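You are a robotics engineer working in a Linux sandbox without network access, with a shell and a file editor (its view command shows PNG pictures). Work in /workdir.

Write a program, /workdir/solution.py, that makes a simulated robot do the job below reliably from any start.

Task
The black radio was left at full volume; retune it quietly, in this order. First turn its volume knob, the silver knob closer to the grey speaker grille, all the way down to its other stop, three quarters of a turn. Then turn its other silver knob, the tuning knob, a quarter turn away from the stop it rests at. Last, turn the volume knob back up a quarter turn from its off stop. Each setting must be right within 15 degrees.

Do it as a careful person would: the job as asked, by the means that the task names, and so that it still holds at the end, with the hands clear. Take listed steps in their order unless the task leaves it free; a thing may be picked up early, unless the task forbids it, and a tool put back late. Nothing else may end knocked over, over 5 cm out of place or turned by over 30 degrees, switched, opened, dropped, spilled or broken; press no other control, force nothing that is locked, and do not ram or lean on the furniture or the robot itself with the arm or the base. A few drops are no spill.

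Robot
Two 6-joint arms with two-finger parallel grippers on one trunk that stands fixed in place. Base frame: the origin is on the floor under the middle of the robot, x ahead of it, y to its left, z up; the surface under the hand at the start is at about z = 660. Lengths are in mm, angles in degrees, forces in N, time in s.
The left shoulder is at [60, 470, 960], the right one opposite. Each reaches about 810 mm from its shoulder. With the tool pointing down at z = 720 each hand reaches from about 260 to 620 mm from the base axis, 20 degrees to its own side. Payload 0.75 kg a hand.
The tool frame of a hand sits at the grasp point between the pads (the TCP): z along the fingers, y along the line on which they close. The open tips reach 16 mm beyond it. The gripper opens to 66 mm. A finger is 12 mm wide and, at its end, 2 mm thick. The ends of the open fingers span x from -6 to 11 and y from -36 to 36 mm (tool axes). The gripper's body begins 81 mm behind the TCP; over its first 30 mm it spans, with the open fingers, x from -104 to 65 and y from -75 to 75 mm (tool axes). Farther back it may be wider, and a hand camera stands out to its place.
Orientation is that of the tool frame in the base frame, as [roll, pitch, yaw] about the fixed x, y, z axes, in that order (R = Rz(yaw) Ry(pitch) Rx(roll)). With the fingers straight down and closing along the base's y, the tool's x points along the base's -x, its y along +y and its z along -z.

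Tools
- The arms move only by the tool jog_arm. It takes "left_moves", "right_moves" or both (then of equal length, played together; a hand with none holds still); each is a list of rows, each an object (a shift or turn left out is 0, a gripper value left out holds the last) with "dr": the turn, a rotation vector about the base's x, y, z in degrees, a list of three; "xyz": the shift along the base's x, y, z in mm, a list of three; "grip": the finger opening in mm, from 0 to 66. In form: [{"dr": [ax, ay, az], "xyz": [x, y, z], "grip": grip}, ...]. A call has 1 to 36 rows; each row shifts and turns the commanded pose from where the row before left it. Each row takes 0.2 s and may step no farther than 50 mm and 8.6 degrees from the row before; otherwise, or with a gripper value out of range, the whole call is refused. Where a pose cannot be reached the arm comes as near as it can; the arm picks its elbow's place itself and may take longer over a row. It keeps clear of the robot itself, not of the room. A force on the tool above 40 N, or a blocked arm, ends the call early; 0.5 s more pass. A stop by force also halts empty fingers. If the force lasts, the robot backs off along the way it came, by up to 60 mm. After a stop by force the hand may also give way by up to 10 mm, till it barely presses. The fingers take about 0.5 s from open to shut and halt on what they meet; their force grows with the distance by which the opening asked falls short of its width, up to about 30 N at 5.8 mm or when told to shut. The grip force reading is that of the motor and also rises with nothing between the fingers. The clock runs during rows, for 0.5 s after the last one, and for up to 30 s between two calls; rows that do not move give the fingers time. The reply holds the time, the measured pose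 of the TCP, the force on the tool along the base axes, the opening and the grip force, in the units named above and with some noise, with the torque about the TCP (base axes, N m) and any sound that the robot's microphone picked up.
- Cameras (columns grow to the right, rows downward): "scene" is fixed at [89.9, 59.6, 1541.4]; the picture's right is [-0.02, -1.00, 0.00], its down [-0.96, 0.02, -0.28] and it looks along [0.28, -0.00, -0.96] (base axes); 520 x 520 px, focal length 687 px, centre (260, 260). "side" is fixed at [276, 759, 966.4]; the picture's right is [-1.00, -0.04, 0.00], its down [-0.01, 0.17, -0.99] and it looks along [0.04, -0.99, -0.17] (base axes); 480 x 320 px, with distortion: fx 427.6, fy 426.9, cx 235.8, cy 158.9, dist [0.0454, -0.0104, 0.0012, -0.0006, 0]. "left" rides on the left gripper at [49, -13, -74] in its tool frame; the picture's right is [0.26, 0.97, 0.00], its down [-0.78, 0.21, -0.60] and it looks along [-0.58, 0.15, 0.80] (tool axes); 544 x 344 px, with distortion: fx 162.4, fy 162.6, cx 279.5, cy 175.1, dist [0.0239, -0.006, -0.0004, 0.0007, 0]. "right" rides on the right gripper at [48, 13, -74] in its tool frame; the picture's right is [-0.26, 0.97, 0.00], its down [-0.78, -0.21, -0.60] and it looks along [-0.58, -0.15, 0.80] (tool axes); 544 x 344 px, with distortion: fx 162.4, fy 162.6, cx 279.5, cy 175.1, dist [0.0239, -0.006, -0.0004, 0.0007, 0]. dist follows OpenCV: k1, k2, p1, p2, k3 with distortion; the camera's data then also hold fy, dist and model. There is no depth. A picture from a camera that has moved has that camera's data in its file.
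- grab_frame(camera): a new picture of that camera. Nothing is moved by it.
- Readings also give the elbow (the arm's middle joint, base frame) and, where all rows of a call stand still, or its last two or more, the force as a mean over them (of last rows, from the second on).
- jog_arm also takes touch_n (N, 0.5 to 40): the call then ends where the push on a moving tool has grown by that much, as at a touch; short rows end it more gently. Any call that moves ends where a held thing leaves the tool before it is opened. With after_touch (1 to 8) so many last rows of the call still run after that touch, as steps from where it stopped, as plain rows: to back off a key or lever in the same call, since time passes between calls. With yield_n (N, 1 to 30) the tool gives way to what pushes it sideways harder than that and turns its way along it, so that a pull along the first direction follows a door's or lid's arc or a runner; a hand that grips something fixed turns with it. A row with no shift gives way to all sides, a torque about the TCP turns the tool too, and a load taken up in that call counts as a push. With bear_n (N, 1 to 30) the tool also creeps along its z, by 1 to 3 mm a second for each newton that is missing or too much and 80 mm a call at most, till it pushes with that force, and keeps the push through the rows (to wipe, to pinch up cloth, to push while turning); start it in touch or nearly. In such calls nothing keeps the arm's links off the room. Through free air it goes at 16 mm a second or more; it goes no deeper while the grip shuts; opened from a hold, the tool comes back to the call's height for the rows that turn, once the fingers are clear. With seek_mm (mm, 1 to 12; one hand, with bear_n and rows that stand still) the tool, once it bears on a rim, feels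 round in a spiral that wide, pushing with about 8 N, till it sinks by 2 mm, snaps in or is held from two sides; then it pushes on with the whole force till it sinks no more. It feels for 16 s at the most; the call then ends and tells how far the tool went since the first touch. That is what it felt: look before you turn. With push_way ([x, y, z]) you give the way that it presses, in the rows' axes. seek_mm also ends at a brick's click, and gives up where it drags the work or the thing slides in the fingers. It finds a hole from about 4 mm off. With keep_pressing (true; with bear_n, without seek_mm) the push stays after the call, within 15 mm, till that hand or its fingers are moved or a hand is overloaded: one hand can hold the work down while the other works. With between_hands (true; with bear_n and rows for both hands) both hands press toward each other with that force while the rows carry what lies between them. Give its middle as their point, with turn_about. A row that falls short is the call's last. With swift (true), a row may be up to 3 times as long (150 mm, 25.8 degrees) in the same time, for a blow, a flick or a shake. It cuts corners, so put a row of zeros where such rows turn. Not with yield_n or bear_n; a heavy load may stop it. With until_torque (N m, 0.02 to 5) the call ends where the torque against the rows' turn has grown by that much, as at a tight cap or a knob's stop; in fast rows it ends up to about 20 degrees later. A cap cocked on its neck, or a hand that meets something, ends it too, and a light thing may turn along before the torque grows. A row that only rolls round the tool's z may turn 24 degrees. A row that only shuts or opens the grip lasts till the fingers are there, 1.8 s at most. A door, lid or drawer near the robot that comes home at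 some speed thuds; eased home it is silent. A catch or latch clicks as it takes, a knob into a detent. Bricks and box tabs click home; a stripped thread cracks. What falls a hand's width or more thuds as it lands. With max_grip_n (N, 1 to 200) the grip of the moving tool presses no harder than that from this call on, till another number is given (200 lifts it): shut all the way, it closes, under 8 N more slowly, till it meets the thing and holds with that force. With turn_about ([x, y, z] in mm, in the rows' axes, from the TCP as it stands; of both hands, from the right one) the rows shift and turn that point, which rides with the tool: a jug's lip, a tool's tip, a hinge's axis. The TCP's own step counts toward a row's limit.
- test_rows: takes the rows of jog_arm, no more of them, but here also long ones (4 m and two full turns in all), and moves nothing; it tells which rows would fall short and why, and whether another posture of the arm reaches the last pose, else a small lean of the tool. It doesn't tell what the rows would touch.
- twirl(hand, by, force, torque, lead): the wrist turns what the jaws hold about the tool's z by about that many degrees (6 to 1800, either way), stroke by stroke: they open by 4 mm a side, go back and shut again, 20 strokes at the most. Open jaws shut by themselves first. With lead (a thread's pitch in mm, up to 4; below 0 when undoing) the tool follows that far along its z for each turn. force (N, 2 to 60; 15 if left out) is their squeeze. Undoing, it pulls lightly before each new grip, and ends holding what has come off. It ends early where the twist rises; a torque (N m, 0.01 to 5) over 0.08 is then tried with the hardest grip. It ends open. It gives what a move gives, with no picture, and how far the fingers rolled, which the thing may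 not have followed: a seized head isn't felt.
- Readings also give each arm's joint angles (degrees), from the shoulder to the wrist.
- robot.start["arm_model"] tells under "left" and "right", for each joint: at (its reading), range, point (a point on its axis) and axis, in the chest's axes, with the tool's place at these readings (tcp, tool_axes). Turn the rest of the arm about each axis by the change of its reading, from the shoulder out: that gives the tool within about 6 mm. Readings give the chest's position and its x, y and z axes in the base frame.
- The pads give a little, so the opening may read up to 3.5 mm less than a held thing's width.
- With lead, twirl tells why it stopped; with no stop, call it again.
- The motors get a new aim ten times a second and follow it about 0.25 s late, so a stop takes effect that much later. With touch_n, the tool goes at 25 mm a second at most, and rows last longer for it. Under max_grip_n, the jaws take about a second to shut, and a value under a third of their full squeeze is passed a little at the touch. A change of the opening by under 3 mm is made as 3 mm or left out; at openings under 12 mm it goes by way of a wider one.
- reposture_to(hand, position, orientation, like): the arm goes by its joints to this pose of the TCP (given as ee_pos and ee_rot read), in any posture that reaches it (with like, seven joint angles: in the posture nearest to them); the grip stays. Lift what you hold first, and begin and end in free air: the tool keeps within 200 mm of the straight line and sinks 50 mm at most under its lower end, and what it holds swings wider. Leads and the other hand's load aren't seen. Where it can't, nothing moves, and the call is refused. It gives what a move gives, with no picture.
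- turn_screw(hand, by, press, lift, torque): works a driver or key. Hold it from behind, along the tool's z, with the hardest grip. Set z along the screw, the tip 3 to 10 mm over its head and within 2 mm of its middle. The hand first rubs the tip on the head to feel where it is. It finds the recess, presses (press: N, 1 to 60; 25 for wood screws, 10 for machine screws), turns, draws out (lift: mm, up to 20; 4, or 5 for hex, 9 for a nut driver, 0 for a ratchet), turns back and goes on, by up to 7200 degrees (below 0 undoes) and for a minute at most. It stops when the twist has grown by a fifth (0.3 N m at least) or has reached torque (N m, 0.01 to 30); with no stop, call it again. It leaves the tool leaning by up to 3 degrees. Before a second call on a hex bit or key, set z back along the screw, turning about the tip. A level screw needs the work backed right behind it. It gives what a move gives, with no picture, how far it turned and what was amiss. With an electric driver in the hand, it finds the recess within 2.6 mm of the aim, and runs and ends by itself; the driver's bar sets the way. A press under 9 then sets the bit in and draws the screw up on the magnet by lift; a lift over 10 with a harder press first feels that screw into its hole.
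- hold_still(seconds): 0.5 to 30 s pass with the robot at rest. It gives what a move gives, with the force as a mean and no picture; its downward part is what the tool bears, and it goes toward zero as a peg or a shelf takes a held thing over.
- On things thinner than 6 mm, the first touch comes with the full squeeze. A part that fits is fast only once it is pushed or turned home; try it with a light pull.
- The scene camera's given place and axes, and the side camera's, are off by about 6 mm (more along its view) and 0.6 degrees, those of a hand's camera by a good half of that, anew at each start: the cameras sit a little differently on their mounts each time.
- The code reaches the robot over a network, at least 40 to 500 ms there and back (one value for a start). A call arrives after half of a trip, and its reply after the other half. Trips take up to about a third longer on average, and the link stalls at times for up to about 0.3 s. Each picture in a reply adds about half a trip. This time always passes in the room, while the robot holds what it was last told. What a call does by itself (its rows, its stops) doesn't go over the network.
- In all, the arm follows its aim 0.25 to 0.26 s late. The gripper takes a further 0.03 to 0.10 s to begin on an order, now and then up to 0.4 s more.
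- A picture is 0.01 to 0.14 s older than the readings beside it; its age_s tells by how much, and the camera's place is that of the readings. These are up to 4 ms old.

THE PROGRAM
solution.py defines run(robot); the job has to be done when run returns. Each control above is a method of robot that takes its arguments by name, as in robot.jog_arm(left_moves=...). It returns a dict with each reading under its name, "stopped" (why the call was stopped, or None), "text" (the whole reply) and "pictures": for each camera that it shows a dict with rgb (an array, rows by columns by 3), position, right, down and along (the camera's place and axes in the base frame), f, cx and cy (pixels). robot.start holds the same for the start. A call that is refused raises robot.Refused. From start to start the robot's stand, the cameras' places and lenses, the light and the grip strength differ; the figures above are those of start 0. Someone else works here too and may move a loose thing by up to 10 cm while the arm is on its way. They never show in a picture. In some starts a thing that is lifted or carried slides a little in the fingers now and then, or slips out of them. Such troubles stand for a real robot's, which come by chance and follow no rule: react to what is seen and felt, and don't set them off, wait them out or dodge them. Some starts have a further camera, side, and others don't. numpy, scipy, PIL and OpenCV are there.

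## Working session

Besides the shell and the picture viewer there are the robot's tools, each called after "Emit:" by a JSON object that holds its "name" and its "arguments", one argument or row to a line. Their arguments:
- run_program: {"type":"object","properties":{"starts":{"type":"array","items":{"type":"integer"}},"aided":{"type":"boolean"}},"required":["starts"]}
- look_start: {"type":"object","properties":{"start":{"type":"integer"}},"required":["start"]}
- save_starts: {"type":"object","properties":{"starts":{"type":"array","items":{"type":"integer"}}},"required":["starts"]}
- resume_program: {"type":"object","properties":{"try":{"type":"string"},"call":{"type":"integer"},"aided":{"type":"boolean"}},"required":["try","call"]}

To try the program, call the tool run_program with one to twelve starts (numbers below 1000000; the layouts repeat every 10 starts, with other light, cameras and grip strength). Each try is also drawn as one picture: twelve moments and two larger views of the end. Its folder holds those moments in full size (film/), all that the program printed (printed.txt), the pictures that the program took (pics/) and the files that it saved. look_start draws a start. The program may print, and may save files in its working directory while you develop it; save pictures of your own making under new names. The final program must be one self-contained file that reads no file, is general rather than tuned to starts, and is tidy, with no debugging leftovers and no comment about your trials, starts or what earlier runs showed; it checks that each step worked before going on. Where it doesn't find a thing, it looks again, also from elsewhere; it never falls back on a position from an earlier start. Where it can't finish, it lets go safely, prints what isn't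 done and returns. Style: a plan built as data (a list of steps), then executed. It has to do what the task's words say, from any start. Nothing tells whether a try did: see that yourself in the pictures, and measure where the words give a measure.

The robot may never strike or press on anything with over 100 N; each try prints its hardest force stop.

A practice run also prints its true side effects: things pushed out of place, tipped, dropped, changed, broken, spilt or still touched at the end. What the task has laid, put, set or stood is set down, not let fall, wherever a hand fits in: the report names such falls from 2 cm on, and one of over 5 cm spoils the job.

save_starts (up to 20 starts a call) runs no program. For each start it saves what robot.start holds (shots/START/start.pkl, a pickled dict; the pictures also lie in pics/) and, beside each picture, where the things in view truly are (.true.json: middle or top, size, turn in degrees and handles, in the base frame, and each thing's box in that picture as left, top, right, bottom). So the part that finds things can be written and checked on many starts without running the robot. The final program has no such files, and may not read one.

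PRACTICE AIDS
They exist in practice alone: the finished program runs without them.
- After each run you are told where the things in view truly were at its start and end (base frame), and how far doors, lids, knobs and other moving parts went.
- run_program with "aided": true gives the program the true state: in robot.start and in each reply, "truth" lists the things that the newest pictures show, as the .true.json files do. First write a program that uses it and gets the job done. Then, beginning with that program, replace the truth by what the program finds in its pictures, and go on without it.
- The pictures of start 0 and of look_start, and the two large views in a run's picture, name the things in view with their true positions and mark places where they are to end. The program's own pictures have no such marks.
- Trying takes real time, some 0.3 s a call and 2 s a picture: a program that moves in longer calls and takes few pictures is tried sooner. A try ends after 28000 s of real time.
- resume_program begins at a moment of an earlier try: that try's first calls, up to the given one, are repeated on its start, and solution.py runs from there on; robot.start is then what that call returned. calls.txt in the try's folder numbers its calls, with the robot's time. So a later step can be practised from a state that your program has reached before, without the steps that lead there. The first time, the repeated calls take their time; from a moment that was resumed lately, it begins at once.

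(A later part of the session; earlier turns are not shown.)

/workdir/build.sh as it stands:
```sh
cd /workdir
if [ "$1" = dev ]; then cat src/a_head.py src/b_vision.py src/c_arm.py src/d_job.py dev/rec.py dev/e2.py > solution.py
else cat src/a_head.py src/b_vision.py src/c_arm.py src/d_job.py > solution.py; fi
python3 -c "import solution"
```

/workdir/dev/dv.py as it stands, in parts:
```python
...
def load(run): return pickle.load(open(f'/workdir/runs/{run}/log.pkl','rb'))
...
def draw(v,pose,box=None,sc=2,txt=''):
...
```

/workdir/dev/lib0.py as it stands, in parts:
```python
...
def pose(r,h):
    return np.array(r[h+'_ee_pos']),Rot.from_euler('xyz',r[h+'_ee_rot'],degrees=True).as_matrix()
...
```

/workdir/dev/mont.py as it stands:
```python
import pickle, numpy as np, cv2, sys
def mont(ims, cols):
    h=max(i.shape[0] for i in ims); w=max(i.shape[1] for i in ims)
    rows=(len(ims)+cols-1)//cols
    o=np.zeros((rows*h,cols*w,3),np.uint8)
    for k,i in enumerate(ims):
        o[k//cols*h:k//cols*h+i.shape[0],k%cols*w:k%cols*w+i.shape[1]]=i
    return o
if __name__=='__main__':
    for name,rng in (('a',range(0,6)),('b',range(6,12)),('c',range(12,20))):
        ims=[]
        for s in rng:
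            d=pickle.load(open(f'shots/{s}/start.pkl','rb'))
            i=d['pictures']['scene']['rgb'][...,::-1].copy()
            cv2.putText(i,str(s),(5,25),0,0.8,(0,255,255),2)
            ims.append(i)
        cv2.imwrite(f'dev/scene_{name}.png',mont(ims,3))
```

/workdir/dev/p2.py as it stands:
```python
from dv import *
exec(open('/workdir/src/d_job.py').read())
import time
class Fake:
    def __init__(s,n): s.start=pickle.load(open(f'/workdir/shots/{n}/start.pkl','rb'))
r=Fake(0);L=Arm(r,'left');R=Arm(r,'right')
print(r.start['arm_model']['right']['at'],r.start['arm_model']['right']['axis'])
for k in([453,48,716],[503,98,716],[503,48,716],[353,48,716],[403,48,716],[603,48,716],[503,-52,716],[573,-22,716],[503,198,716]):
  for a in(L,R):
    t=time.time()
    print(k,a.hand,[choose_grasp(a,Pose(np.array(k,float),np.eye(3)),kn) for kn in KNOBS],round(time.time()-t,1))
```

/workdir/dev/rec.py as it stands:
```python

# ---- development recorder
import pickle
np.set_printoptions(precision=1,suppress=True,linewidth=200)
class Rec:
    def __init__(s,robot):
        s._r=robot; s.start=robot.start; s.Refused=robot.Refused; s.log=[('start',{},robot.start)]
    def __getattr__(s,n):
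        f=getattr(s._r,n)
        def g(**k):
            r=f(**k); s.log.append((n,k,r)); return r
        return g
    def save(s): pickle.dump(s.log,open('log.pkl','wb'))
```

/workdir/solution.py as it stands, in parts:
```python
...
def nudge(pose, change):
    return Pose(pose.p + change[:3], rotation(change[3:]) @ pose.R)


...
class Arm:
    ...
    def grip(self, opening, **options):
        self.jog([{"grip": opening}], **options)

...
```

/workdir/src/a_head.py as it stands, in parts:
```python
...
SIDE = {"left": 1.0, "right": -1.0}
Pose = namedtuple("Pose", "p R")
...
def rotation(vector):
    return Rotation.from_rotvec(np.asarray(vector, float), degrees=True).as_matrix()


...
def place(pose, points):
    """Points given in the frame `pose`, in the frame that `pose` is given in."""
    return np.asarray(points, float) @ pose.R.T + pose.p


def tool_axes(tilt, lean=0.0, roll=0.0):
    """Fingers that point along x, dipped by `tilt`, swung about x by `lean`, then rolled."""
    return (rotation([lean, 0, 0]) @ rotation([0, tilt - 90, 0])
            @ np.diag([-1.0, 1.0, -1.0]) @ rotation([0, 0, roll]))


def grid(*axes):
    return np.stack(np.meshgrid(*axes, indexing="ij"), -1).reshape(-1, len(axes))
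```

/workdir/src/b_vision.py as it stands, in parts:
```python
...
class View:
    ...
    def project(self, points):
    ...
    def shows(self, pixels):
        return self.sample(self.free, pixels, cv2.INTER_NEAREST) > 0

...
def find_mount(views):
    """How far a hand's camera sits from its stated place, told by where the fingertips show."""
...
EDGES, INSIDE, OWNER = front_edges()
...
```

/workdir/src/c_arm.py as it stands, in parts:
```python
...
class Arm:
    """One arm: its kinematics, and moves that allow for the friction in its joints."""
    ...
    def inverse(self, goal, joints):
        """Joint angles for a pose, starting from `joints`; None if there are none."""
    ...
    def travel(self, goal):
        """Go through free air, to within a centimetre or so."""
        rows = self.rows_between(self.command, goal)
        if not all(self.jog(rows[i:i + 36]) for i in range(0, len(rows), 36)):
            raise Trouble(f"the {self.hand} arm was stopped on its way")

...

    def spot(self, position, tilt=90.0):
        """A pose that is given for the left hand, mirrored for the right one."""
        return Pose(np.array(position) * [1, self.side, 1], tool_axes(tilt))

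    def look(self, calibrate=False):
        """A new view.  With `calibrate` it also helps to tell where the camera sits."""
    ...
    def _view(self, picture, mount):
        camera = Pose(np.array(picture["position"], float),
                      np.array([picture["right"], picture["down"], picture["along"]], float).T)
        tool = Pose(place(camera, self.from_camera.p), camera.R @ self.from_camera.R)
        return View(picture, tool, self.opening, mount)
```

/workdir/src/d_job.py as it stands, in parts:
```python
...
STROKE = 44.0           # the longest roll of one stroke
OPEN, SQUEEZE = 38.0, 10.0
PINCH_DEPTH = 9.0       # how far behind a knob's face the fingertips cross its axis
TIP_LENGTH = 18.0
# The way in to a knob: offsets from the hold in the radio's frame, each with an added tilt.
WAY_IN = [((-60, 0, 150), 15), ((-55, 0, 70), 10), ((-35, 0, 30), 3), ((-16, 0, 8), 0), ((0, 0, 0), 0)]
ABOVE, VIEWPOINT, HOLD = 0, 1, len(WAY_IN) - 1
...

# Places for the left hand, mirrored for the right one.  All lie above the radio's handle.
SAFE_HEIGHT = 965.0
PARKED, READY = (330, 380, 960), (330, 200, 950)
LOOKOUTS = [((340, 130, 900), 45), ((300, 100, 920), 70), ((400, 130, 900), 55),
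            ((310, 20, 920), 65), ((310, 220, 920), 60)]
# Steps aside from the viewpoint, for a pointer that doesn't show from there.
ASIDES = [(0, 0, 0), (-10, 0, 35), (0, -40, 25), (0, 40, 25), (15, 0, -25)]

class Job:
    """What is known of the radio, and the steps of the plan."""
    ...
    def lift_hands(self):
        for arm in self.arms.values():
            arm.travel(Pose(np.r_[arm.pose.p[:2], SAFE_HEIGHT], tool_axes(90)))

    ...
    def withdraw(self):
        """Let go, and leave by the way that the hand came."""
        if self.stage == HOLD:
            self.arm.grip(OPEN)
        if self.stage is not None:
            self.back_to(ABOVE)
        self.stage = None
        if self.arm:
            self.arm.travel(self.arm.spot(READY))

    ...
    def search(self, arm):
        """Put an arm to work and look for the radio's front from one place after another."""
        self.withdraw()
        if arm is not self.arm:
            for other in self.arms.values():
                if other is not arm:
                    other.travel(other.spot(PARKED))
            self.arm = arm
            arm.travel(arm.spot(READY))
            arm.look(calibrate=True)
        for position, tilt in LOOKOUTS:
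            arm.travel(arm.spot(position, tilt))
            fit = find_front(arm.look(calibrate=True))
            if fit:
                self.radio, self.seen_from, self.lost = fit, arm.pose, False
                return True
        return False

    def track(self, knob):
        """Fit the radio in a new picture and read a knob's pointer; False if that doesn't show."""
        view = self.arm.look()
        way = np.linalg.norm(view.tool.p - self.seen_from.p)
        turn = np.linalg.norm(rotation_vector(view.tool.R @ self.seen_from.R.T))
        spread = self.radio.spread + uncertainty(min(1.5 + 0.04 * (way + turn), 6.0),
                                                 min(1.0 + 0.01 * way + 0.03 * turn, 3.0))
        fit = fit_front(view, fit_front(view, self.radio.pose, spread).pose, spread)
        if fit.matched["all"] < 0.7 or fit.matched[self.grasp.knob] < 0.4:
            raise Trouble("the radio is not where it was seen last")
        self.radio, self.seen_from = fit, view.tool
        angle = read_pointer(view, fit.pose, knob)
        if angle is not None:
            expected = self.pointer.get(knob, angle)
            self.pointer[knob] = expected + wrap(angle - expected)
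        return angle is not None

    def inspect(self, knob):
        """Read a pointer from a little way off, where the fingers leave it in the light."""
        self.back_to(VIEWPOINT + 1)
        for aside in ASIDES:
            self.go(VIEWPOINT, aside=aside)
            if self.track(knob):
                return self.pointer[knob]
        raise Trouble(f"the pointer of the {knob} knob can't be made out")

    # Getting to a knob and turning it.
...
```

View /workdir/dev/v.png

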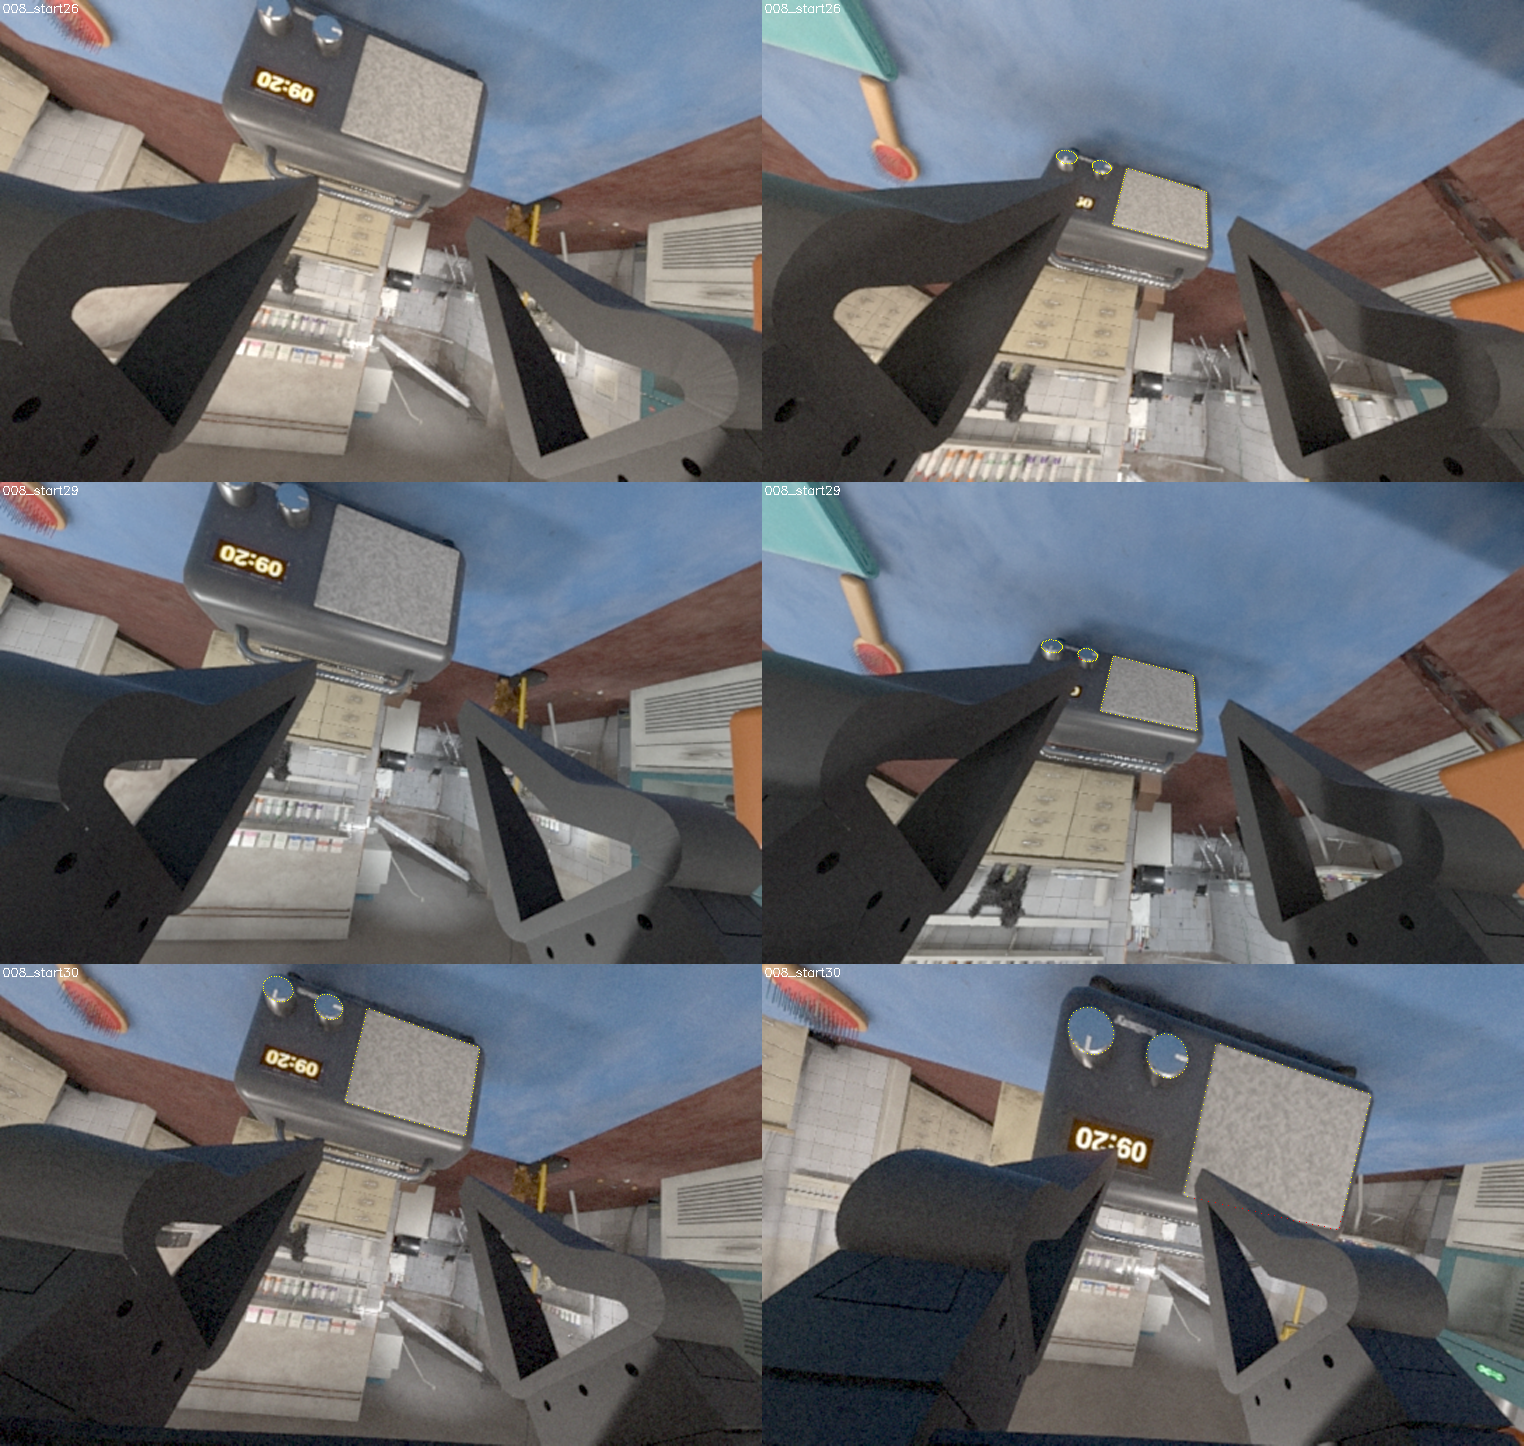

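```bash
cd /workdir; python3 - <<'E'
def edit(f,pairs):
    s=open(f).read()
    for a,b in pairs:
        assert a in s,a
        s=s.replace(a,b)
    open(f,'w').write(s)
edit('src/d_job.py',[
('((-60, 0, 150), 15)','((-60, 0, 175), 35)'),
('''LOOKOUTS = [((340, 130, 900), 45), ((300, 100, 920), 70), ((400, 130, 900), 55),
            ((310, 20, 920), 65), ((310, 220, 920), 60)]''',
'''LOOKOUTS = [((340, 130, 900), 54), ((300, 100, 920), 72), ((420, 130, 900), 52),
            ((310, 20, 920), 65), ((310, 220, 920), 60)]'''),
('ASIDES = [(0, 0, 0), (-10, 0, 35), (0, -40, 25), (0, 40, 25), (15, 0, -25)]','ASIDES = [(0, 0, 0), (0, 35, 0), (15, 0, -25), (-10, 0, 25), (0, -30, 15)]'),
('self.go(VIEWPOINT, aside=aside)','self.go(VIEWPOINT, aside=np.array(aside) * [1, self.arm.side, 1])'),
('''        if fit.matched["all"] < 0.7 or fit.matched[self.grasp.knob] < 0.4:''',
'''        least = 0.55 if self.stage >= HOLD - 1 else 0.75    # the fingers shade what is near them
        if fit.matched["all"] < least or fit.matched[self.grasp.knob] < least - 0.2:'''),
('''            self.arm.grip(OPEN)

    def go(''','''            self.track(knob)
            self.arm.grip(OPEN)

    def go('''),
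])
E
cat > dev/e3.py <<'E'
import os
_run2=run
def run(robot):
    global find_front,read_pointer,choose_grasp
    T={t['name']:t for t in robot.start['truth']};c=T['radio volume knob']['centre']
    mode=MODES[(round(c[0]),round(c[1]))];print('mode',mode)
    ff,rp,cg,tk,sr=find_front,read_pointer,choose_grasp,Job.track,Job.search
    n={'f':0,'t':0,'s':0}
    if 'looks' in mode:
        def find_front(v):
            n['f']+=1;f=ff(v);print('look',n['f'],f and f.pose.p)
            return f if n['f']>10 else None
    if 'right' in mode:
        def choose_grasp(a,r,k):
            g=None if (a.hand=='left' and k=='tuning') else cg(a,r,k)
            return g
    if 'asides' in mode:
        def track(s,k):
            r=tk(s,k)
            if s.stage==1:
                n['t']+=1;print('aside',k,n['t']%5,r,round(s.pointer[k]),end='; ')
                return r and n['t']%5==0
            return r
        Job.track=track
    if 'moved' in mode:
        def search(s,a):
            r=sr(s,a);n['s']+=1
            if n['s']==1: s.radio=s.radio._replace(pose=nudge(s.radio.pose,np.r_[30,-47,0,0,0,0.]))
            return r
        Job.search=search
        def track(s,k):
            n['t']+=1
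            if n['t'] in(12,34): s.radio=s.radio._replace(pose=nudge(s.radio.pose,np.r_[-25,20,0,0,0,0.]))
            return tk(s,k)
        Job.track=track
    _run2(robot)
MODES={(461,48):['right','looks'],(511,98):['moved'],(511,48):['asides']}
E
sh build.sh dev; cat dev/e3.py >> solution.py; cd dev; python3 p2.py | sed 's/Grasp//g; s/knob=//g'
```

```text
[43.99, 23.82, 0.0, 85.37, -0.07, 71.4, 43.88] [[0.0, 0.0, 1.0], [-0.6945, 0.7195, 0.0], [0.0, 0.0, 0.0], [-0.6945, 0.7195, 0.0], [0.6795, 0.6559, -0.3288], [-0.6948, 0.7192, -0.0011], [-0.0067, -0.008, -0.9999]]
[453, 48, 716] left [('volume', tilt=24, lean=0.0), ('tuning', tilt=27, lean=0.0)] 0.1
[453, 48, 716] right [('volume', tilt=33, lean=20.0), ('tuning', tilt=27, lean=-0.0)] 0.1
[503, 98, 716] left [('volume', tilt=24, lean=0.0), ('tuning', tilt=24, lean=0.0)] 0.0
[503, 98, 716] right [None, ('tuning', tilt=42, lean=25.0)] 0.8
[503, 48, 716] left [('volume', tilt=24, lean=0.0), ('tuning', tilt=27, lean=-15.0)] 0.1
[503, 48, 716] right [('volume', tilt=42, lean=25.0), ('tuning', tilt=30, lean=10.0)] 0.4
[353, 48, 716] left [('volume', tilt=48, lean=0.0), ('tuning', tilt=48, lean=0.0)] 0.5
[353, 48, 716] right [('volume', tilt=48, lean=-0.0), ('tuning', tilt=48, lean=-0.0)] 0.6
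[403, 48, 716] left [('volume', tilt=42, lean=0.0), ('tuning', tilt=42, lean=0.0)] 0.4
[403, 48, 716] right [('volume', tilt=42, lean=-0.0), ('tuning', tilt=42, lean=-0.0)] 0.4
[603, 48, 716] left [('volume', tilt=36, lean=-20.0), None] 0.8
[603, 48, 716] right [None, None] 1.1
[503, -52, 716] left [('volume', tilt=45, lean=-25.0), None] 0.8
[503, -52, 716] right [('volume', tilt=24, lean=-0.0), ('tuning', tilt=24, lean=-0.0)] 0.0
[573, -22, 716] left [None, None] 0.9
[573, -22, 716] right [('volume', tilt=36, lean=20.0), ('tuning', tilt=24, lean=10.0)] 0.2
[503, 198, 716] left [('volume', tilt=24, lean=20.0), ('tuning', tilt=24, lean=10.0)] 0.1
[503, 198, 716] right [None, None] 1.1
```

Emit:
{"name": "run_program", "arguments": {
  "starts": [26,21,25],
  "aided": true
}}

```text
start 26: the program ran to its end; ended at 550 s after 227 calls; force stops 0; side effects: none; picture: runs/009_start26/film.png
truly, at the start (base frame, mm): radio volume knob middle [461.0, 48.0, 716.0], turned to 270.0 degrees (shut 0.0, open 270.0); radio tuning knob middle [461.0, 1.0, 716.0], turned to 0.0 degrees (shut 0.0, open 270.0); radio middle [512.0, 100.0, 756.0], turned -90.0 degrees; lift table top middle [450.0, 0.0, 638.0], slid to -0.0 (shut 0.0, open 300.0); dog towel middle [312.0, -322.0, 671.0], its own corners [[172.0, -221.0, 663.0], [170.0, -229.0, 669.0], [166.0, -235.0, 675.0], [185.0, -220.0, 680.0]], 26% lying open; pin brush middle [566.0, -295.0, 678.0], turned -20.0 degrees
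truly, at the end (base frame, mm): radio volume knob middle [459.0, 48.0, 716.0], turned to 0.0 degrees (shut 0.0, open 270.0); radio tuning knob middle [459.0, 2.0, 716.0], turned to 0.0 degrees (shut 0.0, open 270.0); dog towel middle [312.0, -322.0, 671.0], its own corners [[172.0, -221.0, 663.0], [170.0, -229.0, 669.0], [166.0, -235.0, 675.0], [185.0, -220.0, 680.0]], 26% lying open; lift table top middle [450.0, 0.0, 638.0], slid to -0.0 (shut 0.0, open 300.0); radio middle [511.0, 100.0, 756.0], turned -90.0 degrees; pin brush middle [566.0, -295.0, 678.0], turned -20.0 degrees
truly, parts that move: radio volume knob turns from 0 (shut) to 270 (open) degrees: 270 at the start, -0 to 270 on the way, 0 at the end; radio tuning knob turns from 0 (shut) to 270 (open) degrees: 0 at the start, 0 to 0 on the way, 0 at the end; lift table top slides from 0 (shut) to 300 (open) mm: -0 at the start, -0 to -0 on the way, -0 at the end
mode ['right', 'looks']
look 1 [453.4  45.6 716.1]
look 2 [452.8  41.4 717.5]
look 3 None
look 4 None
look 5 [448.3  44.7 714.4]
look 6 None
look 7 None
look 8 None
look 9 None
look 10 None
find the radio: the radio was not found
look 11 None
look 12 None
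look 13 None
look 14 None
look 15 None
look 16 [453.   45.4 716.1]
look 17 None
look 18 None
look 19 None
look 20 None
look 21 None
turn the tuning knob a quarter turn: the right hand's camera doesn't find the radio
look 22 None
look 23 None
look 24 None
look 25 None
look 26 None
look 27 [451.2  46.  716.3]
look 28 None
look 29 None
look 30 None
look 31 None
look 32 None
turn the tuning knob a quarter turn: the right hand's camera doesn't find the radio
look 33 None
look 34 None
look 35 None
look 36 None
look 37 None
look 38 [451.4  46.1 715.8]
look 39 None
look 40 None
look 41 None
look 42 None
look 43 None
turn the tuning knob a quarter turn: the right hand's camera doesn't find the radio
look 44 None
look 45 None
look 46 None
look 47 None
look 48 None
look 49 [451.5  46.  716.3]
look 50 None
look 51 None
look 52 None
look 53 None
look 54 None
turn the tuning knob a quarter turn: the right hand's camera doesn't find the radio
Not done: turn the tuning knob a quarter turn; turn the volume up a quarter turn; check both settings; take the hand away

start 21: the program ran to its end; ended at 298 s after 212 calls; force stops 0; side effects: none; picture: runs/009_start21/film.png
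truly, at the start (base frame, mm): radio volume knob middle [511.0, 98.0, 716.0], turned to 270.0 degrees (shut 0.0, open 270.0); radio tuning knob middle [511.0, 51.0, 716.0], turned to 0.0 degrees (shut 0.0, open 270.0); dog towel middle [362.0, -272.0, 671.0], its own corners [[222.0, -171.0, 663.0], [220.0, -179.0, 669.0], [216.0, -185.0, 675.0], [235.0, -170.0, 680.0]], 26% lying open; radio middle [562.0, 150.0, 756.0], turned -90.0 degrees; lift table top middle [500.0, 50.0, 638.0], slid to -0.0 (shut 0.0, open 300.0); pin brush middle [616.0, -245.0, 678.0], turned -20.0 degrees
truly, at the end (base frame, mm): radio volume knob middle [509.0, 98.0, 716.0], turned to 89.4 degrees (shut 0.0, open 270.0); radio tuning knob middle [509.0, 51.0, 716.0], turned to 89.8 degrees (shut 0.0, open 270.0); radio middle [560.0, 150.0, 756.0], turned -90.0 degrees; dog towel middle [362.0, -272.0, 671.0], its own corners [[222.0, -171.0, 663.0], [220.0, -179.0, 669.0], [216.0, -185.0, 675.0], [235.0, -170.0, 680.0]], 26% lying open; lift table top middle [500.0, 50.0, 638.0], slid to -0.0 (shut 0.0, open 300.0); pin brush middle [616.0, -245.0, 678.0], turned -20.0 degrees
truly, parts that move: radio volume knob turns from 0 (shut) to 270 (open) degrees: 270 at the start, -0 to 270 on the way, 89.4 at the end; radio tuning knob turns from 0 (shut) to 270 (open) degrees: 0 at the start, 0 to 89.8 on the way, 89.8 at the end; lift table top slides from 0 (shut) to 300 (open) mm: -0 at the start, -0 to -0 on the way, -0 at the end
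mode ['moved']
read both knobs: the radio is not where it was seen last
read both knobs: the radio is not where it was seen last
turn the volume down to its stop: the radio is not where it was seen last
Done: the radio is retuned and its volume is a quarter turn up.

start 25: the program ran to its end; ended at 472 s after 331 calls; force stops 0; side effects: none; picture: runs/009_start25/film.png
truly, at the start (base frame, mm): radio volume knob middle [511.0, 48.0, 716.0], turned to 270.0 degrees (shut 0.0, open 270.0); radio tuning knob middle [511.0, 1.0, 716.0], turned to 0.0 degrees (shut 0.0, open 270.0); radio middle [562.0, 100.0, 756.0], turned -90.0 degrees; lift table top middle [500.0, 0.0, 638.0], slid to -0.0 (shut 0.0, open 300.0); dog towel middle [362.0, -322.0, 671.0], its own corners [[222.0, -220.0, 663.0], [220.0, -229.0, 669.0], [216.0, -235.0, 675.0], [235.0, -220.0, 680.0]], 26% lying open; pin brush middle [616.0, -295.0, 678.0], turned -20.0 degrees
truly, at the end (base frame, mm): radio volume knob middle [508.0, 49.0, 716.0], turned to 90.4 degrees (shut 0.0, open 270.0); radio tuning knob middle [507.0, 2.0, 716.0], turned to 90.1 degrees (shut 0.0, open 270.0); dog towel middle [362.0, -322.0, 671.0], its own corners [[222.0, -220.0, 663.0], [220.0, -229.0, 669.0], [216.0, -235.0, 675.0], [235.0, -220.0, 680.0]], 26% lying open; radio middle [559.0, 101.0, 756.0], turned -90.0 degrees; lift table top middle [500.0, 0.0, 638.0], slid to -0.0 (shut 0.0, open 300.0); pin brush middle [616.0, -295.0, 678.0], turned -20.0 degrees
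truly, parts that move: radio volume knob turns from 0 (shut) to 270 (open) degrees: 270 at the start, -0 to 270 on the way, 90.4 at the end; radio tuning knob turns from 0 (shut) to 270 (open) degrees: 0 at the start, 0 to 90.5 on the way, 90.1 at the end; lift table top slides from 0 (shut) to 300 (open) mm: -0 at the start, -0 to -0 on the way, -0 at the end
mode ['asides']
aside volume 1 True 271; aside volume 2 True 271; aside volume 3 True 271; aside volume 4 True 272; aside volume 0 True 272; aside tuning 1 True 359; aside tuning 2 True 360; aside tuning 3 True 358; aside tuning 4 True 360; aside tuning 0 True 359; aside volume 1 True 272; aside volume 2 True 271; aside volume 3 True 272; aside volume 4 True 271; aside volume 0 True 271; aside volume 1 True -1; aside volume 2 True 0; aside volume 3 True 0; aside volume 4 True 0; aside volume 0 True 0; aside tuning 1 True 359; aside tuning 2 True 360; aside tuning 3 True 359; aside tuning 4 True 359; aside tuning 0 True 361; aside tuning 1 True 449; aside tuning 2 True 448; aside tuning 3 True 449; aside tuning 4 True 448; aside tuning 0 True 447; aside volume 1 True 0; aside volume 2 True 0; aside volume 3 True 0; aside volume 4 True 0; aside volume 0 True 0; aside volume 1 True 70; aside volume 2 True 70; aside volume 3 True 69; aside volume 4 True 69; aside volume 0 True 69; aside volume 1 True 88; aside volume 2 True 88; aside volume 3 True 88; aside volume 4 True 87; aside volume 0 True 87; aside volume 1 True 89; aside volume 2 True 89; aside volume 3 True 88; aside volume 4 True 88; aside volume 0 True 88; aside volume 1 True 89; aside volume 2 True 90; aside volume 3 True 89; aside volume 4 True 88; aside volume 0 True 89; aside volume 1 True 89; aside volume 2 True 89; aside volume 3 True 89; aside volume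 4 True 88; aside volume 0 True 89; aside tuning 1 True 448; aside tuning 2 True 448; aside tuning 3 True 448; aside tuning 4 True 448; aside tuning 0 True 448; Done: the radio is retuned and its volume is a quarter turn up.
```

```bash
cd /workdir/dev; cat > an4.py <<'E'
from dv import *
run=sys.argv[1];L=load(run)
class F: start=L[0][2]
A={h:Arm(F,h) for h in SIDE};ims=[];n=0
for i,(nm,k,r) in enumerate(L):
    if 'left_gripper_width' in r:
        for h in A: A[h].opening=r[h+'_gripper_width']
    if nm=='grab_frame':
        h=k['camera'];a=A[h];p=r['pictures'][h];a.samples.append(a._view(p,np.zeros(3)));m=find_mount(a.samples);v=a._view(p,m)
        f=find_front(v);print(h,v.tool.p,m,f and f.pose.p)
        im=draw(v,f and f.pose,None,0.95,f'{h} {v.tool.p.round()}')
        fr=cv2.resize(v.free,im.shape[1::-1],interpolation=0);cv2.drawContours(im,cv2.findContours(fr,cv2.RETR_LIST,cv2.CHAIN_APPROX_NONE)[0],-1,(0,0,255),1)
        ims.append(im);n+=1
        if n==int(sys.argv[2]):break
cv2.imwrite('v.png',mont(ims,3))
E
python3 an4.py 009_start26 12
```

```text
left [332.36 199.32 945.25] [-1.8 -1.6  4. ] None
left [343.72 129.66 911.37] [-2.  -1.4  4.2] [453.4   45.56 716.07]
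left [300.88 100.73 926.5 ] [-2.  -1.4  4. ] [452.76  41.37 717.47]
left [423.14 126.86 908.9 ] [-2.  -1.4  4. ] None
left [312.44  23.56 924.18] [-2.  -1.4  4. ] None
left [313.2  218.79 920.45] [-2.  -1.4  4. ] [448.32  44.74 714.41]
right [ 330.46 -200.84  953.97] [-2.   0.2  2.8] None
right [ 342.86 -129.32  906.57] [-1.8  0.4  2.4] None
right [ 300.18 -101.39  924.21] [-1.8  0.4  2.4] None
right [ 419.51 -127.18  908.51] [-1.8  0.4  2.2] None
right [312.2  -21.73 920.14] [-1.8  0.4  2.4] None
right [ 309.85 -217.68  917.89] [-1.8  0.4  2.4] None
```

View /workdir/dev/v.png

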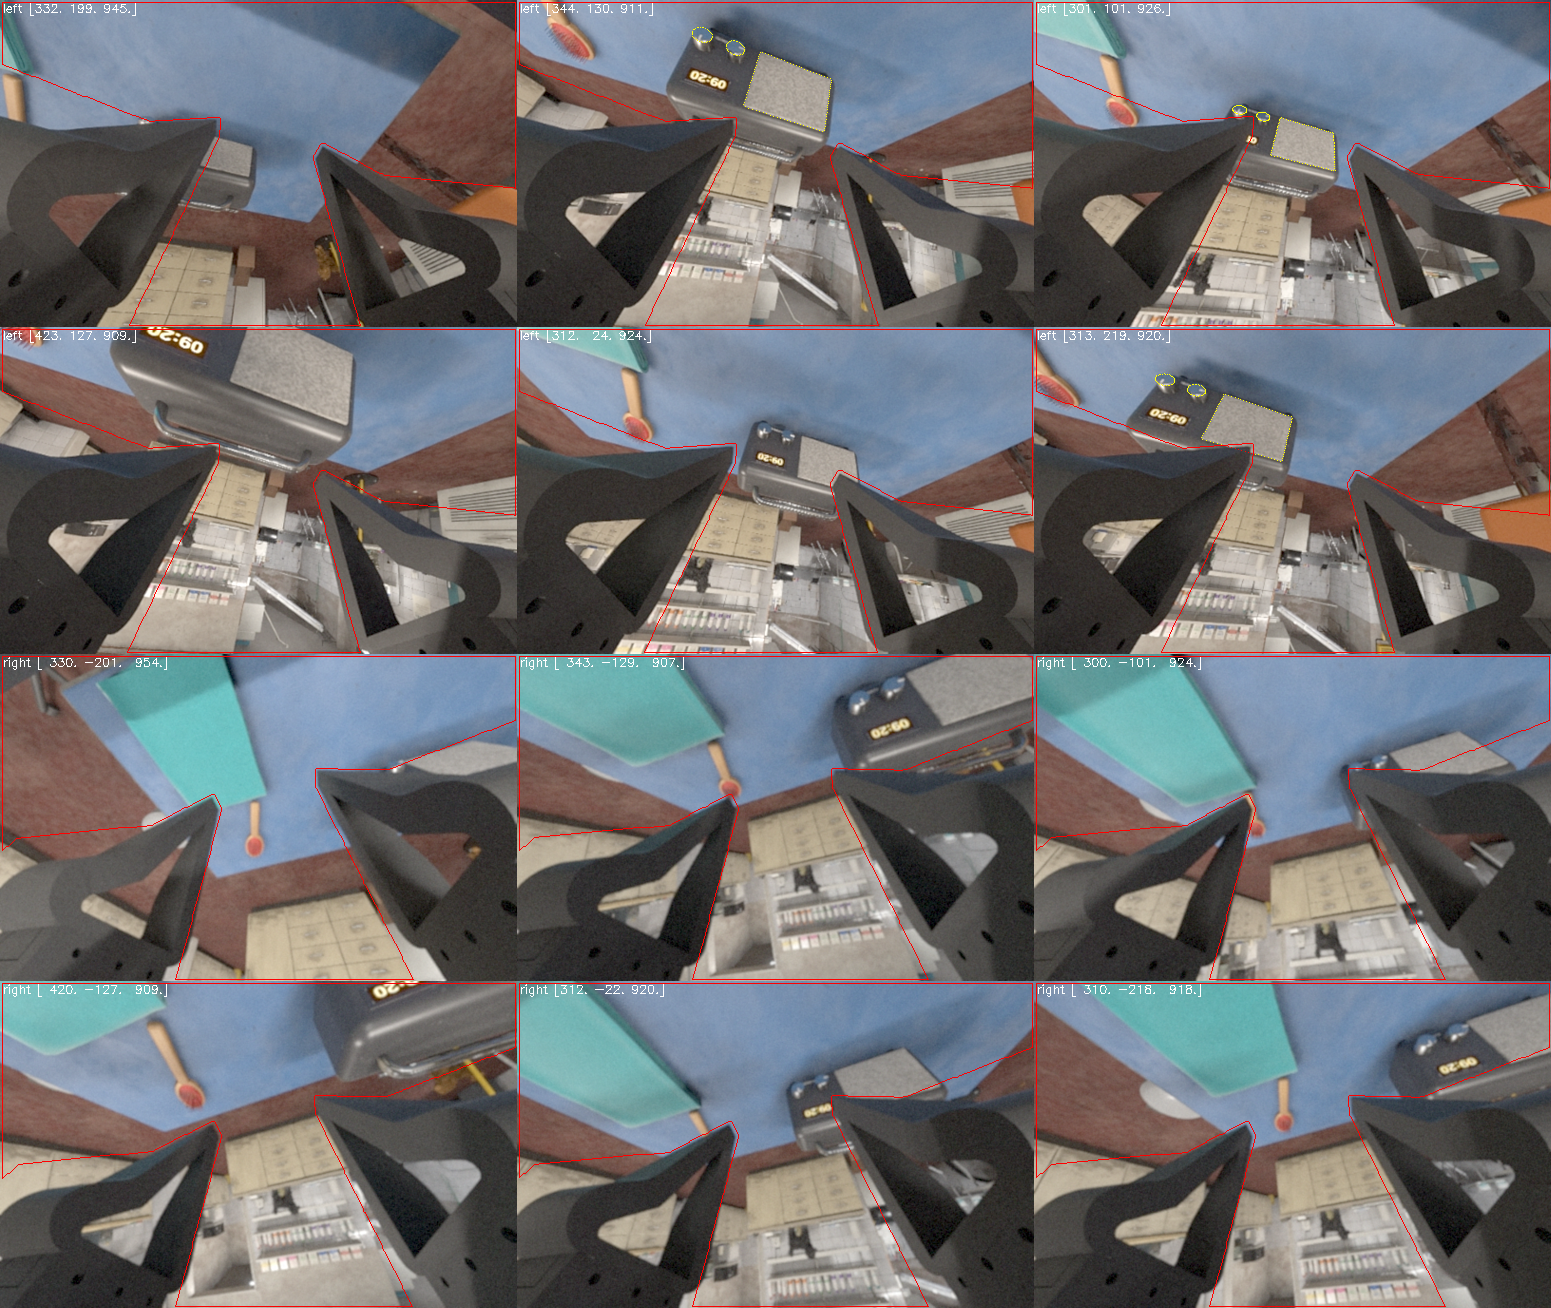

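```bash
cd /workdir/dev; cat > cov.py <<'E'
from dv import *
exec(open('/workdir/src/d_job.py').read())
class Fake:
    def __init__(s,n): s.start=pickle.load(open(f'/workdir/shots/{n}/start.pkl','rb'))
r=Fake(0)
P=grid(np.arange(353,604,25.),np.arange(-52,199,25.),[716.])
P=P[[min(np.linalg.norm(p[:2]-c) for c in([453,48],[503,98],[503,48]))<=101 for p in P]]
nominal=np.array([min(np.linalg.norm(p[:2]-c) for c in([453,48],[503,98],[503,48]))<=1 for p in P])
pts=EDGES[0][::3]
errs=[np.zeros(3)]+[s*4*e for e in np.eye(3) for s in(1,-1)]
cov={}
for h in SIDE:
    a=Arm(r,h);v=a.samples[0]
    for x in(260,300,340,380,420):
      for y in range(-80,261,30):
        for tilt in(42,48,54,60,66,72,78):
            g=Pose(np.array([x,y,905.]),tool_axes(tilt))
            q=a.inverse(g,np.array([50.,30,90,-40,50,80]))
            if q is None or np.any(np.abs(q-a.limits.mean(1))>np.ptp(a.limits,axis=1)/2-8): continue
            ok=np.ones(len(P),bool)
            for e in errs:
                R=rotation(e)@g.R
                loc=((P[:,None]+pts)-g.p)@R
                px=v.project(place(v.tool,loc));ok&=v.shows(px).all(1)
            cam=place(g,[49,0,-74]);d=P-cam;ok&=(d[:,0]/np.linalg.norm(d,axis=1)>0.42)&(np.linalg.norm(d,axis=1)<400)
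            cov[h,x,y,tilt]=ok
for h,first in(('left',nominal*100+1),('right',(P[:,1]<50)*1.+.05)):
    left=np.ones(len(P),bool);print(h,len(P))
    for i in range(6):
        k=max((k for k in cov if k[0]==h),key=lambda k:((cov[k]&left)*first).sum()+.01*cov[k].sum())
        left&=~cov[k];print(' ',k,cov[k].sum(),(cov[k]&nominal).sum(),left.sum())
print(cov['left',340,130,54].sum(),(cov['left',340,130,54]&nominal).sum())
# one list for both hands, the right one shifted
for dy in(-30,-60,-90,-120):
    left=np.ones((2,len(P)),bool);w=np.array([nominal*100+1.,(P[:,1]<50)*.7]);out=[]
    for i in range(6):
        K=[k[1:] for k in cov if k[0]=='left' and ('right',k[1],k[2]+dy,k[3]) in cov]
        f=lambda k:np.array([cov[('left',)+k],cov['right',k[0],k[1]+dy,k[2]]])
        k=max(K,key=lambda k:((f(k)&left)*w).sum()+.01*f(k).sum());left&=~f(k);out.append((k,int(left[0].sum()),int((left[1]&(P[:,1]<50)).sum())))
    print(dy,out)
E
python3 cov.py
```

```text
left 78
  ('left', 340, -50, 42) 45 3 33
  ('left', 420, 10, 42) 30 1 14
  ('left', 260, -20, 42) 30 1 0
  ('left', 340, -50, 42) 45 3 0
  ('left', 340, -50, 42) 45 3 0
  ('left', 340, -50, 42) 45 3 0
right 78
  ('right', 340, 100, 42) 27 2 51
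  ('right', 260, 100, 42) 23 0 32
  ('right', 380, 40, 42) 14 0 24
  ('right', 300, 100, 60) 8 0 19
  ('right', 380, -50, 42) 8 0 15
  ('right', 300, 100, 42) 26 1 6
15 2
-30 [((340, -50, 42), 33, 31), ((420, 70, 42), 16, 26), ((260, -20, 42), 2, 20), ((260, 130, 42), 2, 9), ((340, 70, 42), 0, 4), ((300, 100, 60), 0, 1)]
-60 [((340, -20, 42), 34, 31), ((260, 10, 42), 17, 25), ((420, 100, 42), 4, 20), ((260, 160, 42), 4, 9), ((340, 70, 42), 1, 5), ((300, 100, 60), 0, 3)]
-90 [((340, 10, 42), 37, 31), ((260, 10, 42), 17, 25), ((420, 70, 42), 2, 23), ((260, 190, 42), 2, 12), ((340, 160, 42), 2, 6), ((380, 10, 42), 1, 4)]
-120 [((340, 40, 42), 38, 31), ((260, 40, 42), 18, 25), ((420, 100, 42), 4, 23), ((260, 220, 42), 4, 12), ((340, 190, 42), 4, 6), ((300, 100, 60), 1, 5)]
```

```bash
cd /workdir/dev; cat >> cov.py <<'E'
print()
for h,LK in(('left',[(340,40,42),(260,40,42),(420,70,42),(340,-20,42),(300,100,60)]),('right',[(340,100,42),(260,100,42),(380,40,42),(300,100,60),(380,-50,42)])):
    left=np.ones(len(P),bool)
    for k in LK:
        c=cov[(h,)+k];left&=~c;print(h,k,c.sum(),(c&nominal).sum(),left.sum(),(left&(P[:,1]<50)).sum())
E
python3 cov.py | tail -10
cd /workdir; python3 - <<'E'
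def edit(f,pairs):
    s=open(f).read()
    for a,b in pairs:
        assert a in s,a
        s=s.replace(a,b)
    open(f,'w').write(s)
edit('src/d_job.py',[
('''# Places for the left hand, mirrored for the right one.  All lie above the radio's handle.
SAFE_HEIGHT = 965.0
PARKED, READY = (330, 380, 960), (330, 200, 950)
LOOKOUTS = [((340, 130, 900), 54), ((300, 100, 920), 72), ((420, 130, 900), 52),
            ((310, 20, 920), 65), ((310, 220, 920), 60)]
''','''# Places for the hands, all of them above the radio's handle.
SAFE_HEIGHT, LOOKING_HEIGHT = 965.0, 905.0
PARKED = {"left": (330, 380, 960), "right": (330, -380, 960)}
READY = {"left": (330, 200, 950), "right": (330, -200, 950)}
# Each as x, y and tilt.  Together they take in the part of the table that the hand reaches.
LOOKOUTS = {"left": [(340, 40, 42), (300, 100, 60), (260, 40, 42), (420, 70, 42), (340, -20, 42)],
            "right": [(340, 100, 42), (300, 100, 60), (260, 100, 42), (380, 40, 42), (380, -50, 42)]}
'''),
("self.arm.travel(self.arm.spot(READY))","self.arm.travel(pose_at(READY[self.arm.hand]))"),
("other.travel(other.spot(PARKED))","other.travel(pose_at(PARKED[other.hand]))"),
("            arm.travel(arm.spot(READY))","            arm.travel(pose_at(READY[arm.hand]))"),
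('''        for position, tilt in LOOKOUTS:
            arm.travel(arm.spot(position, tilt))
''','''        arm.grip(WIDE)
        for x, y, tilt in LOOKOUTS[arm.hand]:
            arm.travel(pose_at((x, y, LOOKING_HEIGHT), tilt))
'''),
("arm.travel(Pose(np.r_[arm.pose.p[:2], SAFE_HEIGHT], tool_axes(90)))","arm.travel(pose_at((*arm.pose.p[:2], SAFE_HEIGHT)))"),
("OPEN, SQUEEZE = 38.0, 10.0\n","WIDE, OPEN = 66.0, 38.0\nSQUEEZE = 10.0          # N\n"),
])
edit('src/c_arm.py',[('''    def spot(self, position, tilt=90.0):
        """A pose that is given for the left hand, mirrored for the right one."""
        return Pose(np.array(position) * [1, self.side, 1], tool_axes(tilt))

''','')])
edit('src/a_head.py',[('''def grid(''','''def pose_at(position, tilt=90.0):
    return Pose(np.array(position, float), tool_axes(tilt))


def grid(''')])
E
sed -i "s/^MODES=.*/MODES={(461,48):['right','looks'],(511,98):['looks'],(511,48):['right']}/" dev/e3.py
sh build.sh dev; cat dev/e3.py >> solution.py
```

```text
left (340, 40, 42) 40 3 38 21
left (260, 40, 42) 31 0 18 8
left (420, 70, 42) 22 0 3 3
left (340, -20, 42) 44 3 3 3
left (300, 100, 60) 10 0 0 0
right (340, 100, 42) 27 2 51 20
right (260, 100, 42) 23 0 32 9
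right (380, 40, 42) 14 0 24 6
right (300, 100, 60) 8 0 19 3
right (380, -50, 42) 8 0 15 1
```

Emit:
{"name": "run_program", "arguments": {
  "starts": [26,21,25],
  "aided": true
}}

```text
start 26: the program ran to its end; ended at 300 s after 211 calls; force stops 0; side effects: none; picture: runs/010_start26/film.png
truly, at the start (base frame, mm): radio volume knob middle [461.0, 48.0, 716.0], turned to 270.0 degrees (shut 0.0, open 270.0); radio tuning knob middle [461.0, 1.0, 716.0], turned to 0.0 degrees (shut 0.0, open 270.0); radio middle [512.0, 100.0, 756.0], turned -90.0 degrees; lift table top middle [450.0, 0.0, 638.0], slid to -0.0 (shut 0.0, open 300.0); dog towel middle [312.0, -322.0, 671.0], its own corners [[172.0, -221.0, 663.0], [170.0, -229.0, 669.0], [166.0, -235.0, 675.0], [185.0, -220.0, 680.0]], 26% lying open; pin brush middle [566.0, -295.0, 678.0], turned -20.0 degrees
truly, at the end (base frame, mm): radio volume knob middle [458.0, 50.0, 716.0], turned to 90.1 degrees (shut 0.0, open 270.0); radio tuning knob middle [458.0, 3.0, 716.0], turned to 90.3 degrees (shut 0.0, open 270.0); dog towel middle [312.0, -322.0, 671.0], its own corners [[172.0, -221.0, 663.0], [170.0, -229.0, 669.0], [166.0, -235.0, 675.0], [185.0, -220.0, 680.0]], 26% lying open; lift table top middle [450.0, 0.0, 638.0], slid to -0.0 (shut 0.0, open 300.0); pin brush middle [566.0, -295.0, 678.0], turned -20.0 degrees; radio middle [510.0, 102.0, 756.0], turned -90.0 degrees
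truly, parts that move: radio volume knob turns from 0 (shut) to 270 (open) degrees: 270 at the start, -0 to 270 on the way, 90.1 at the end; radio tuning knob turns from 0 (shut) to 270 (open) degrees: 0 at the start, 0 to 95.9 on the way, 90.3 at the end; lift table top slides from 0 (shut) to 300 (open) mm: -0 at the start, -0 to -0 on the way, -0 at the end
mode ['right', 'looks']
look 1 [455.4  46.3 720.4]
look 2 [452.8  42.8 716.4]
look 3 [454.3  43.1 720.6]
look 4 None
look 5 [454.6  46.6 723. ]
look 6 [462.5  42.8 723.7]
look 7 None
look 8 [462.6  46.2 725.9]
look 9 None
look 10 None
find the radio: the radio was not found
look 11 [463.2  43.  723.8]
Done: the radio is retuned and its volume is a quarter turn up.

start 21: the program ran to its end; ended at 316 s after 212 calls; force stops 0; side effects: none; picture: runs/010_start21/film.png
truly, at the start (base frame, mm): radio volume knob middle [511.0, 98.0, 716.0], turned to 270.0 degrees (shut 0.0, open 270.0); radio tuning knob middle [511.0, 51.0, 716.0], turned to 0.0 degrees (shut 0.0, open 270.0); dog towel middle [362.0, -272.0, 671.0], its own corners [[222.0, -171.0, 663.0], [220.0, -179.0, 669.0], [216.0, -185.0, 675.0], [235.0, -170.0, 680.0]], 26% lying open; radio middle [562.0, 150.0, 756.0], turned -90.0 degrees; lift table top middle [500.0, 50.0, 638.0], slid to -0.0 (shut 0.0, open 300.0); pin brush middle [616.0, -245.0, 678.0], turned -20.0 degrees
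truly, at the end (base frame, mm): radio volume knob middle [508.0, 98.0, 716.0], turned to 90.5 degrees (shut 0.0, open 270.0); radio tuning knob middle [508.0, 51.0, 716.0], turned to 89.8 degrees (shut 0.0, open 270.0); radio middle [560.0, 150.0, 756.0], turned -90.0 degrees; dog towel middle [362.0, -272.0, 671.0], its own corners [[222.0, -171.0, 663.0], [220.0, -179.0, 669.0], [216.0, -185.0, 675.0], [235.0, -170.0, 680.0]], 26% lying open; lift table top middle [500.0, 50.0, 638.0], slid to -0.0 (shut 0.0, open 300.0); pin brush middle [616.0, -245.0, 678.0], turned -20.0 degrees
truly, parts that move: radio volume knob turns from 0 (shut) to 270 (open) degrees: 270 at the start, -0 to 270 on the way, 90.5 at the end; radio tuning knob turns from 0 (shut) to 270 (open) degrees: 0 at the start, 0 to 94.1 on the way, 89.8 at the end; lift table top slides from 0 (shut) to 300 (open) mm: -0 at the start, -0 to -0 on the way, -0 at the end
mode ['looks']
look 1 [507.3  81.8 725.2]
look 2 [507.3  80.6 724.7]
look 3 [509.7  77.1 724.9]
look 4 [506.   87.7 722.7]
look 5 [509.7  82.3 727.6]
look 6 [501.5  76.7 698.2]
look 7 None
look 8 [504.6  69.9 695. ]
look 9 [505.9  75.7 702.5]
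look 10 [512.6  72.3 706.4]
find the radio: the radio was not found
look 11 [501.6  76.7 697.7]
look 12 [507.2  82.5 725.2]
Done: the radio is retuned and its volume is a quarter turn up.

start 25: the program ran to its end; ended at 361 s after 217 calls; force stops 0; side effects: none; picture: runs/010_start25/film.png
truly, at the start (base frame, mm): radio volume knob middle [511.0, 48.0, 716.0], turned to 270.0 degrees (shut 0.0, open 270.0); radio tuning knob middle [511.0, 1.0, 716.0], turned to 0.0 degrees (shut 0.0, open 270.0); radio middle [562.0, 100.0, 756.0], turned -90.0 degrees; lift table top middle [500.0, 0.0, 638.0], slid to -0.0 (shut 0.0, open 300.0); dog towel middle [362.0, -322.0, 671.0], its own corners [[222.0, -220.0, 663.0], [220.0, -229.0, 669.0], [216.0, -235.0, 675.0], [235.0, -220.0, 680.0]], 26% lying open; pin brush middle [616.0, -295.0, 678.0], turned -20.0 degrees
truly, at the end (base frame, mm): radio volume knob middle [508.0, 48.0, 716.0], turned to 90.1 degrees (shut 0.0, open 270.0); radio tuning knob middle [507.0, 2.0, 716.0], turned to 89.9 degrees (shut 0.0, open 270.0); dog towel middle [362.0, -322.0, 671.0], its own corners [[222.0, -220.0, 663.0], [220.0, -229.0, 669.0], [216.0, -235.0, 675.0], [235.0, -220.0, 680.0]], 26% lying open; lift table top middle [500.0, 0.0, 638.0], slid to -0.0 (shut 0.0, open 300.0); radio middle [559.0, 100.0, 756.0], turned -90.0 degrees; pin brush middle [616.0, -295.0, 678.0], turned -20.0 degrees
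truly, parts that move: radio volume knob turns from 0 (shut) to 270 (open) degrees: 270 at the start, -0 to 270 on the way, 90.1 at the end; radio tuning knob turns from 0 (shut) to 270 (open) degrees: 0 at the start, 0 to 92.7 on the way, 89.9 at the end; lift table top slides from 0 (shut) to 300 (open) mm: -0 at the start, -0 to -0 on the way, -0 at the end
mode ['right']
Done: the radio is retuned and its volume is a quarter turn up.
```

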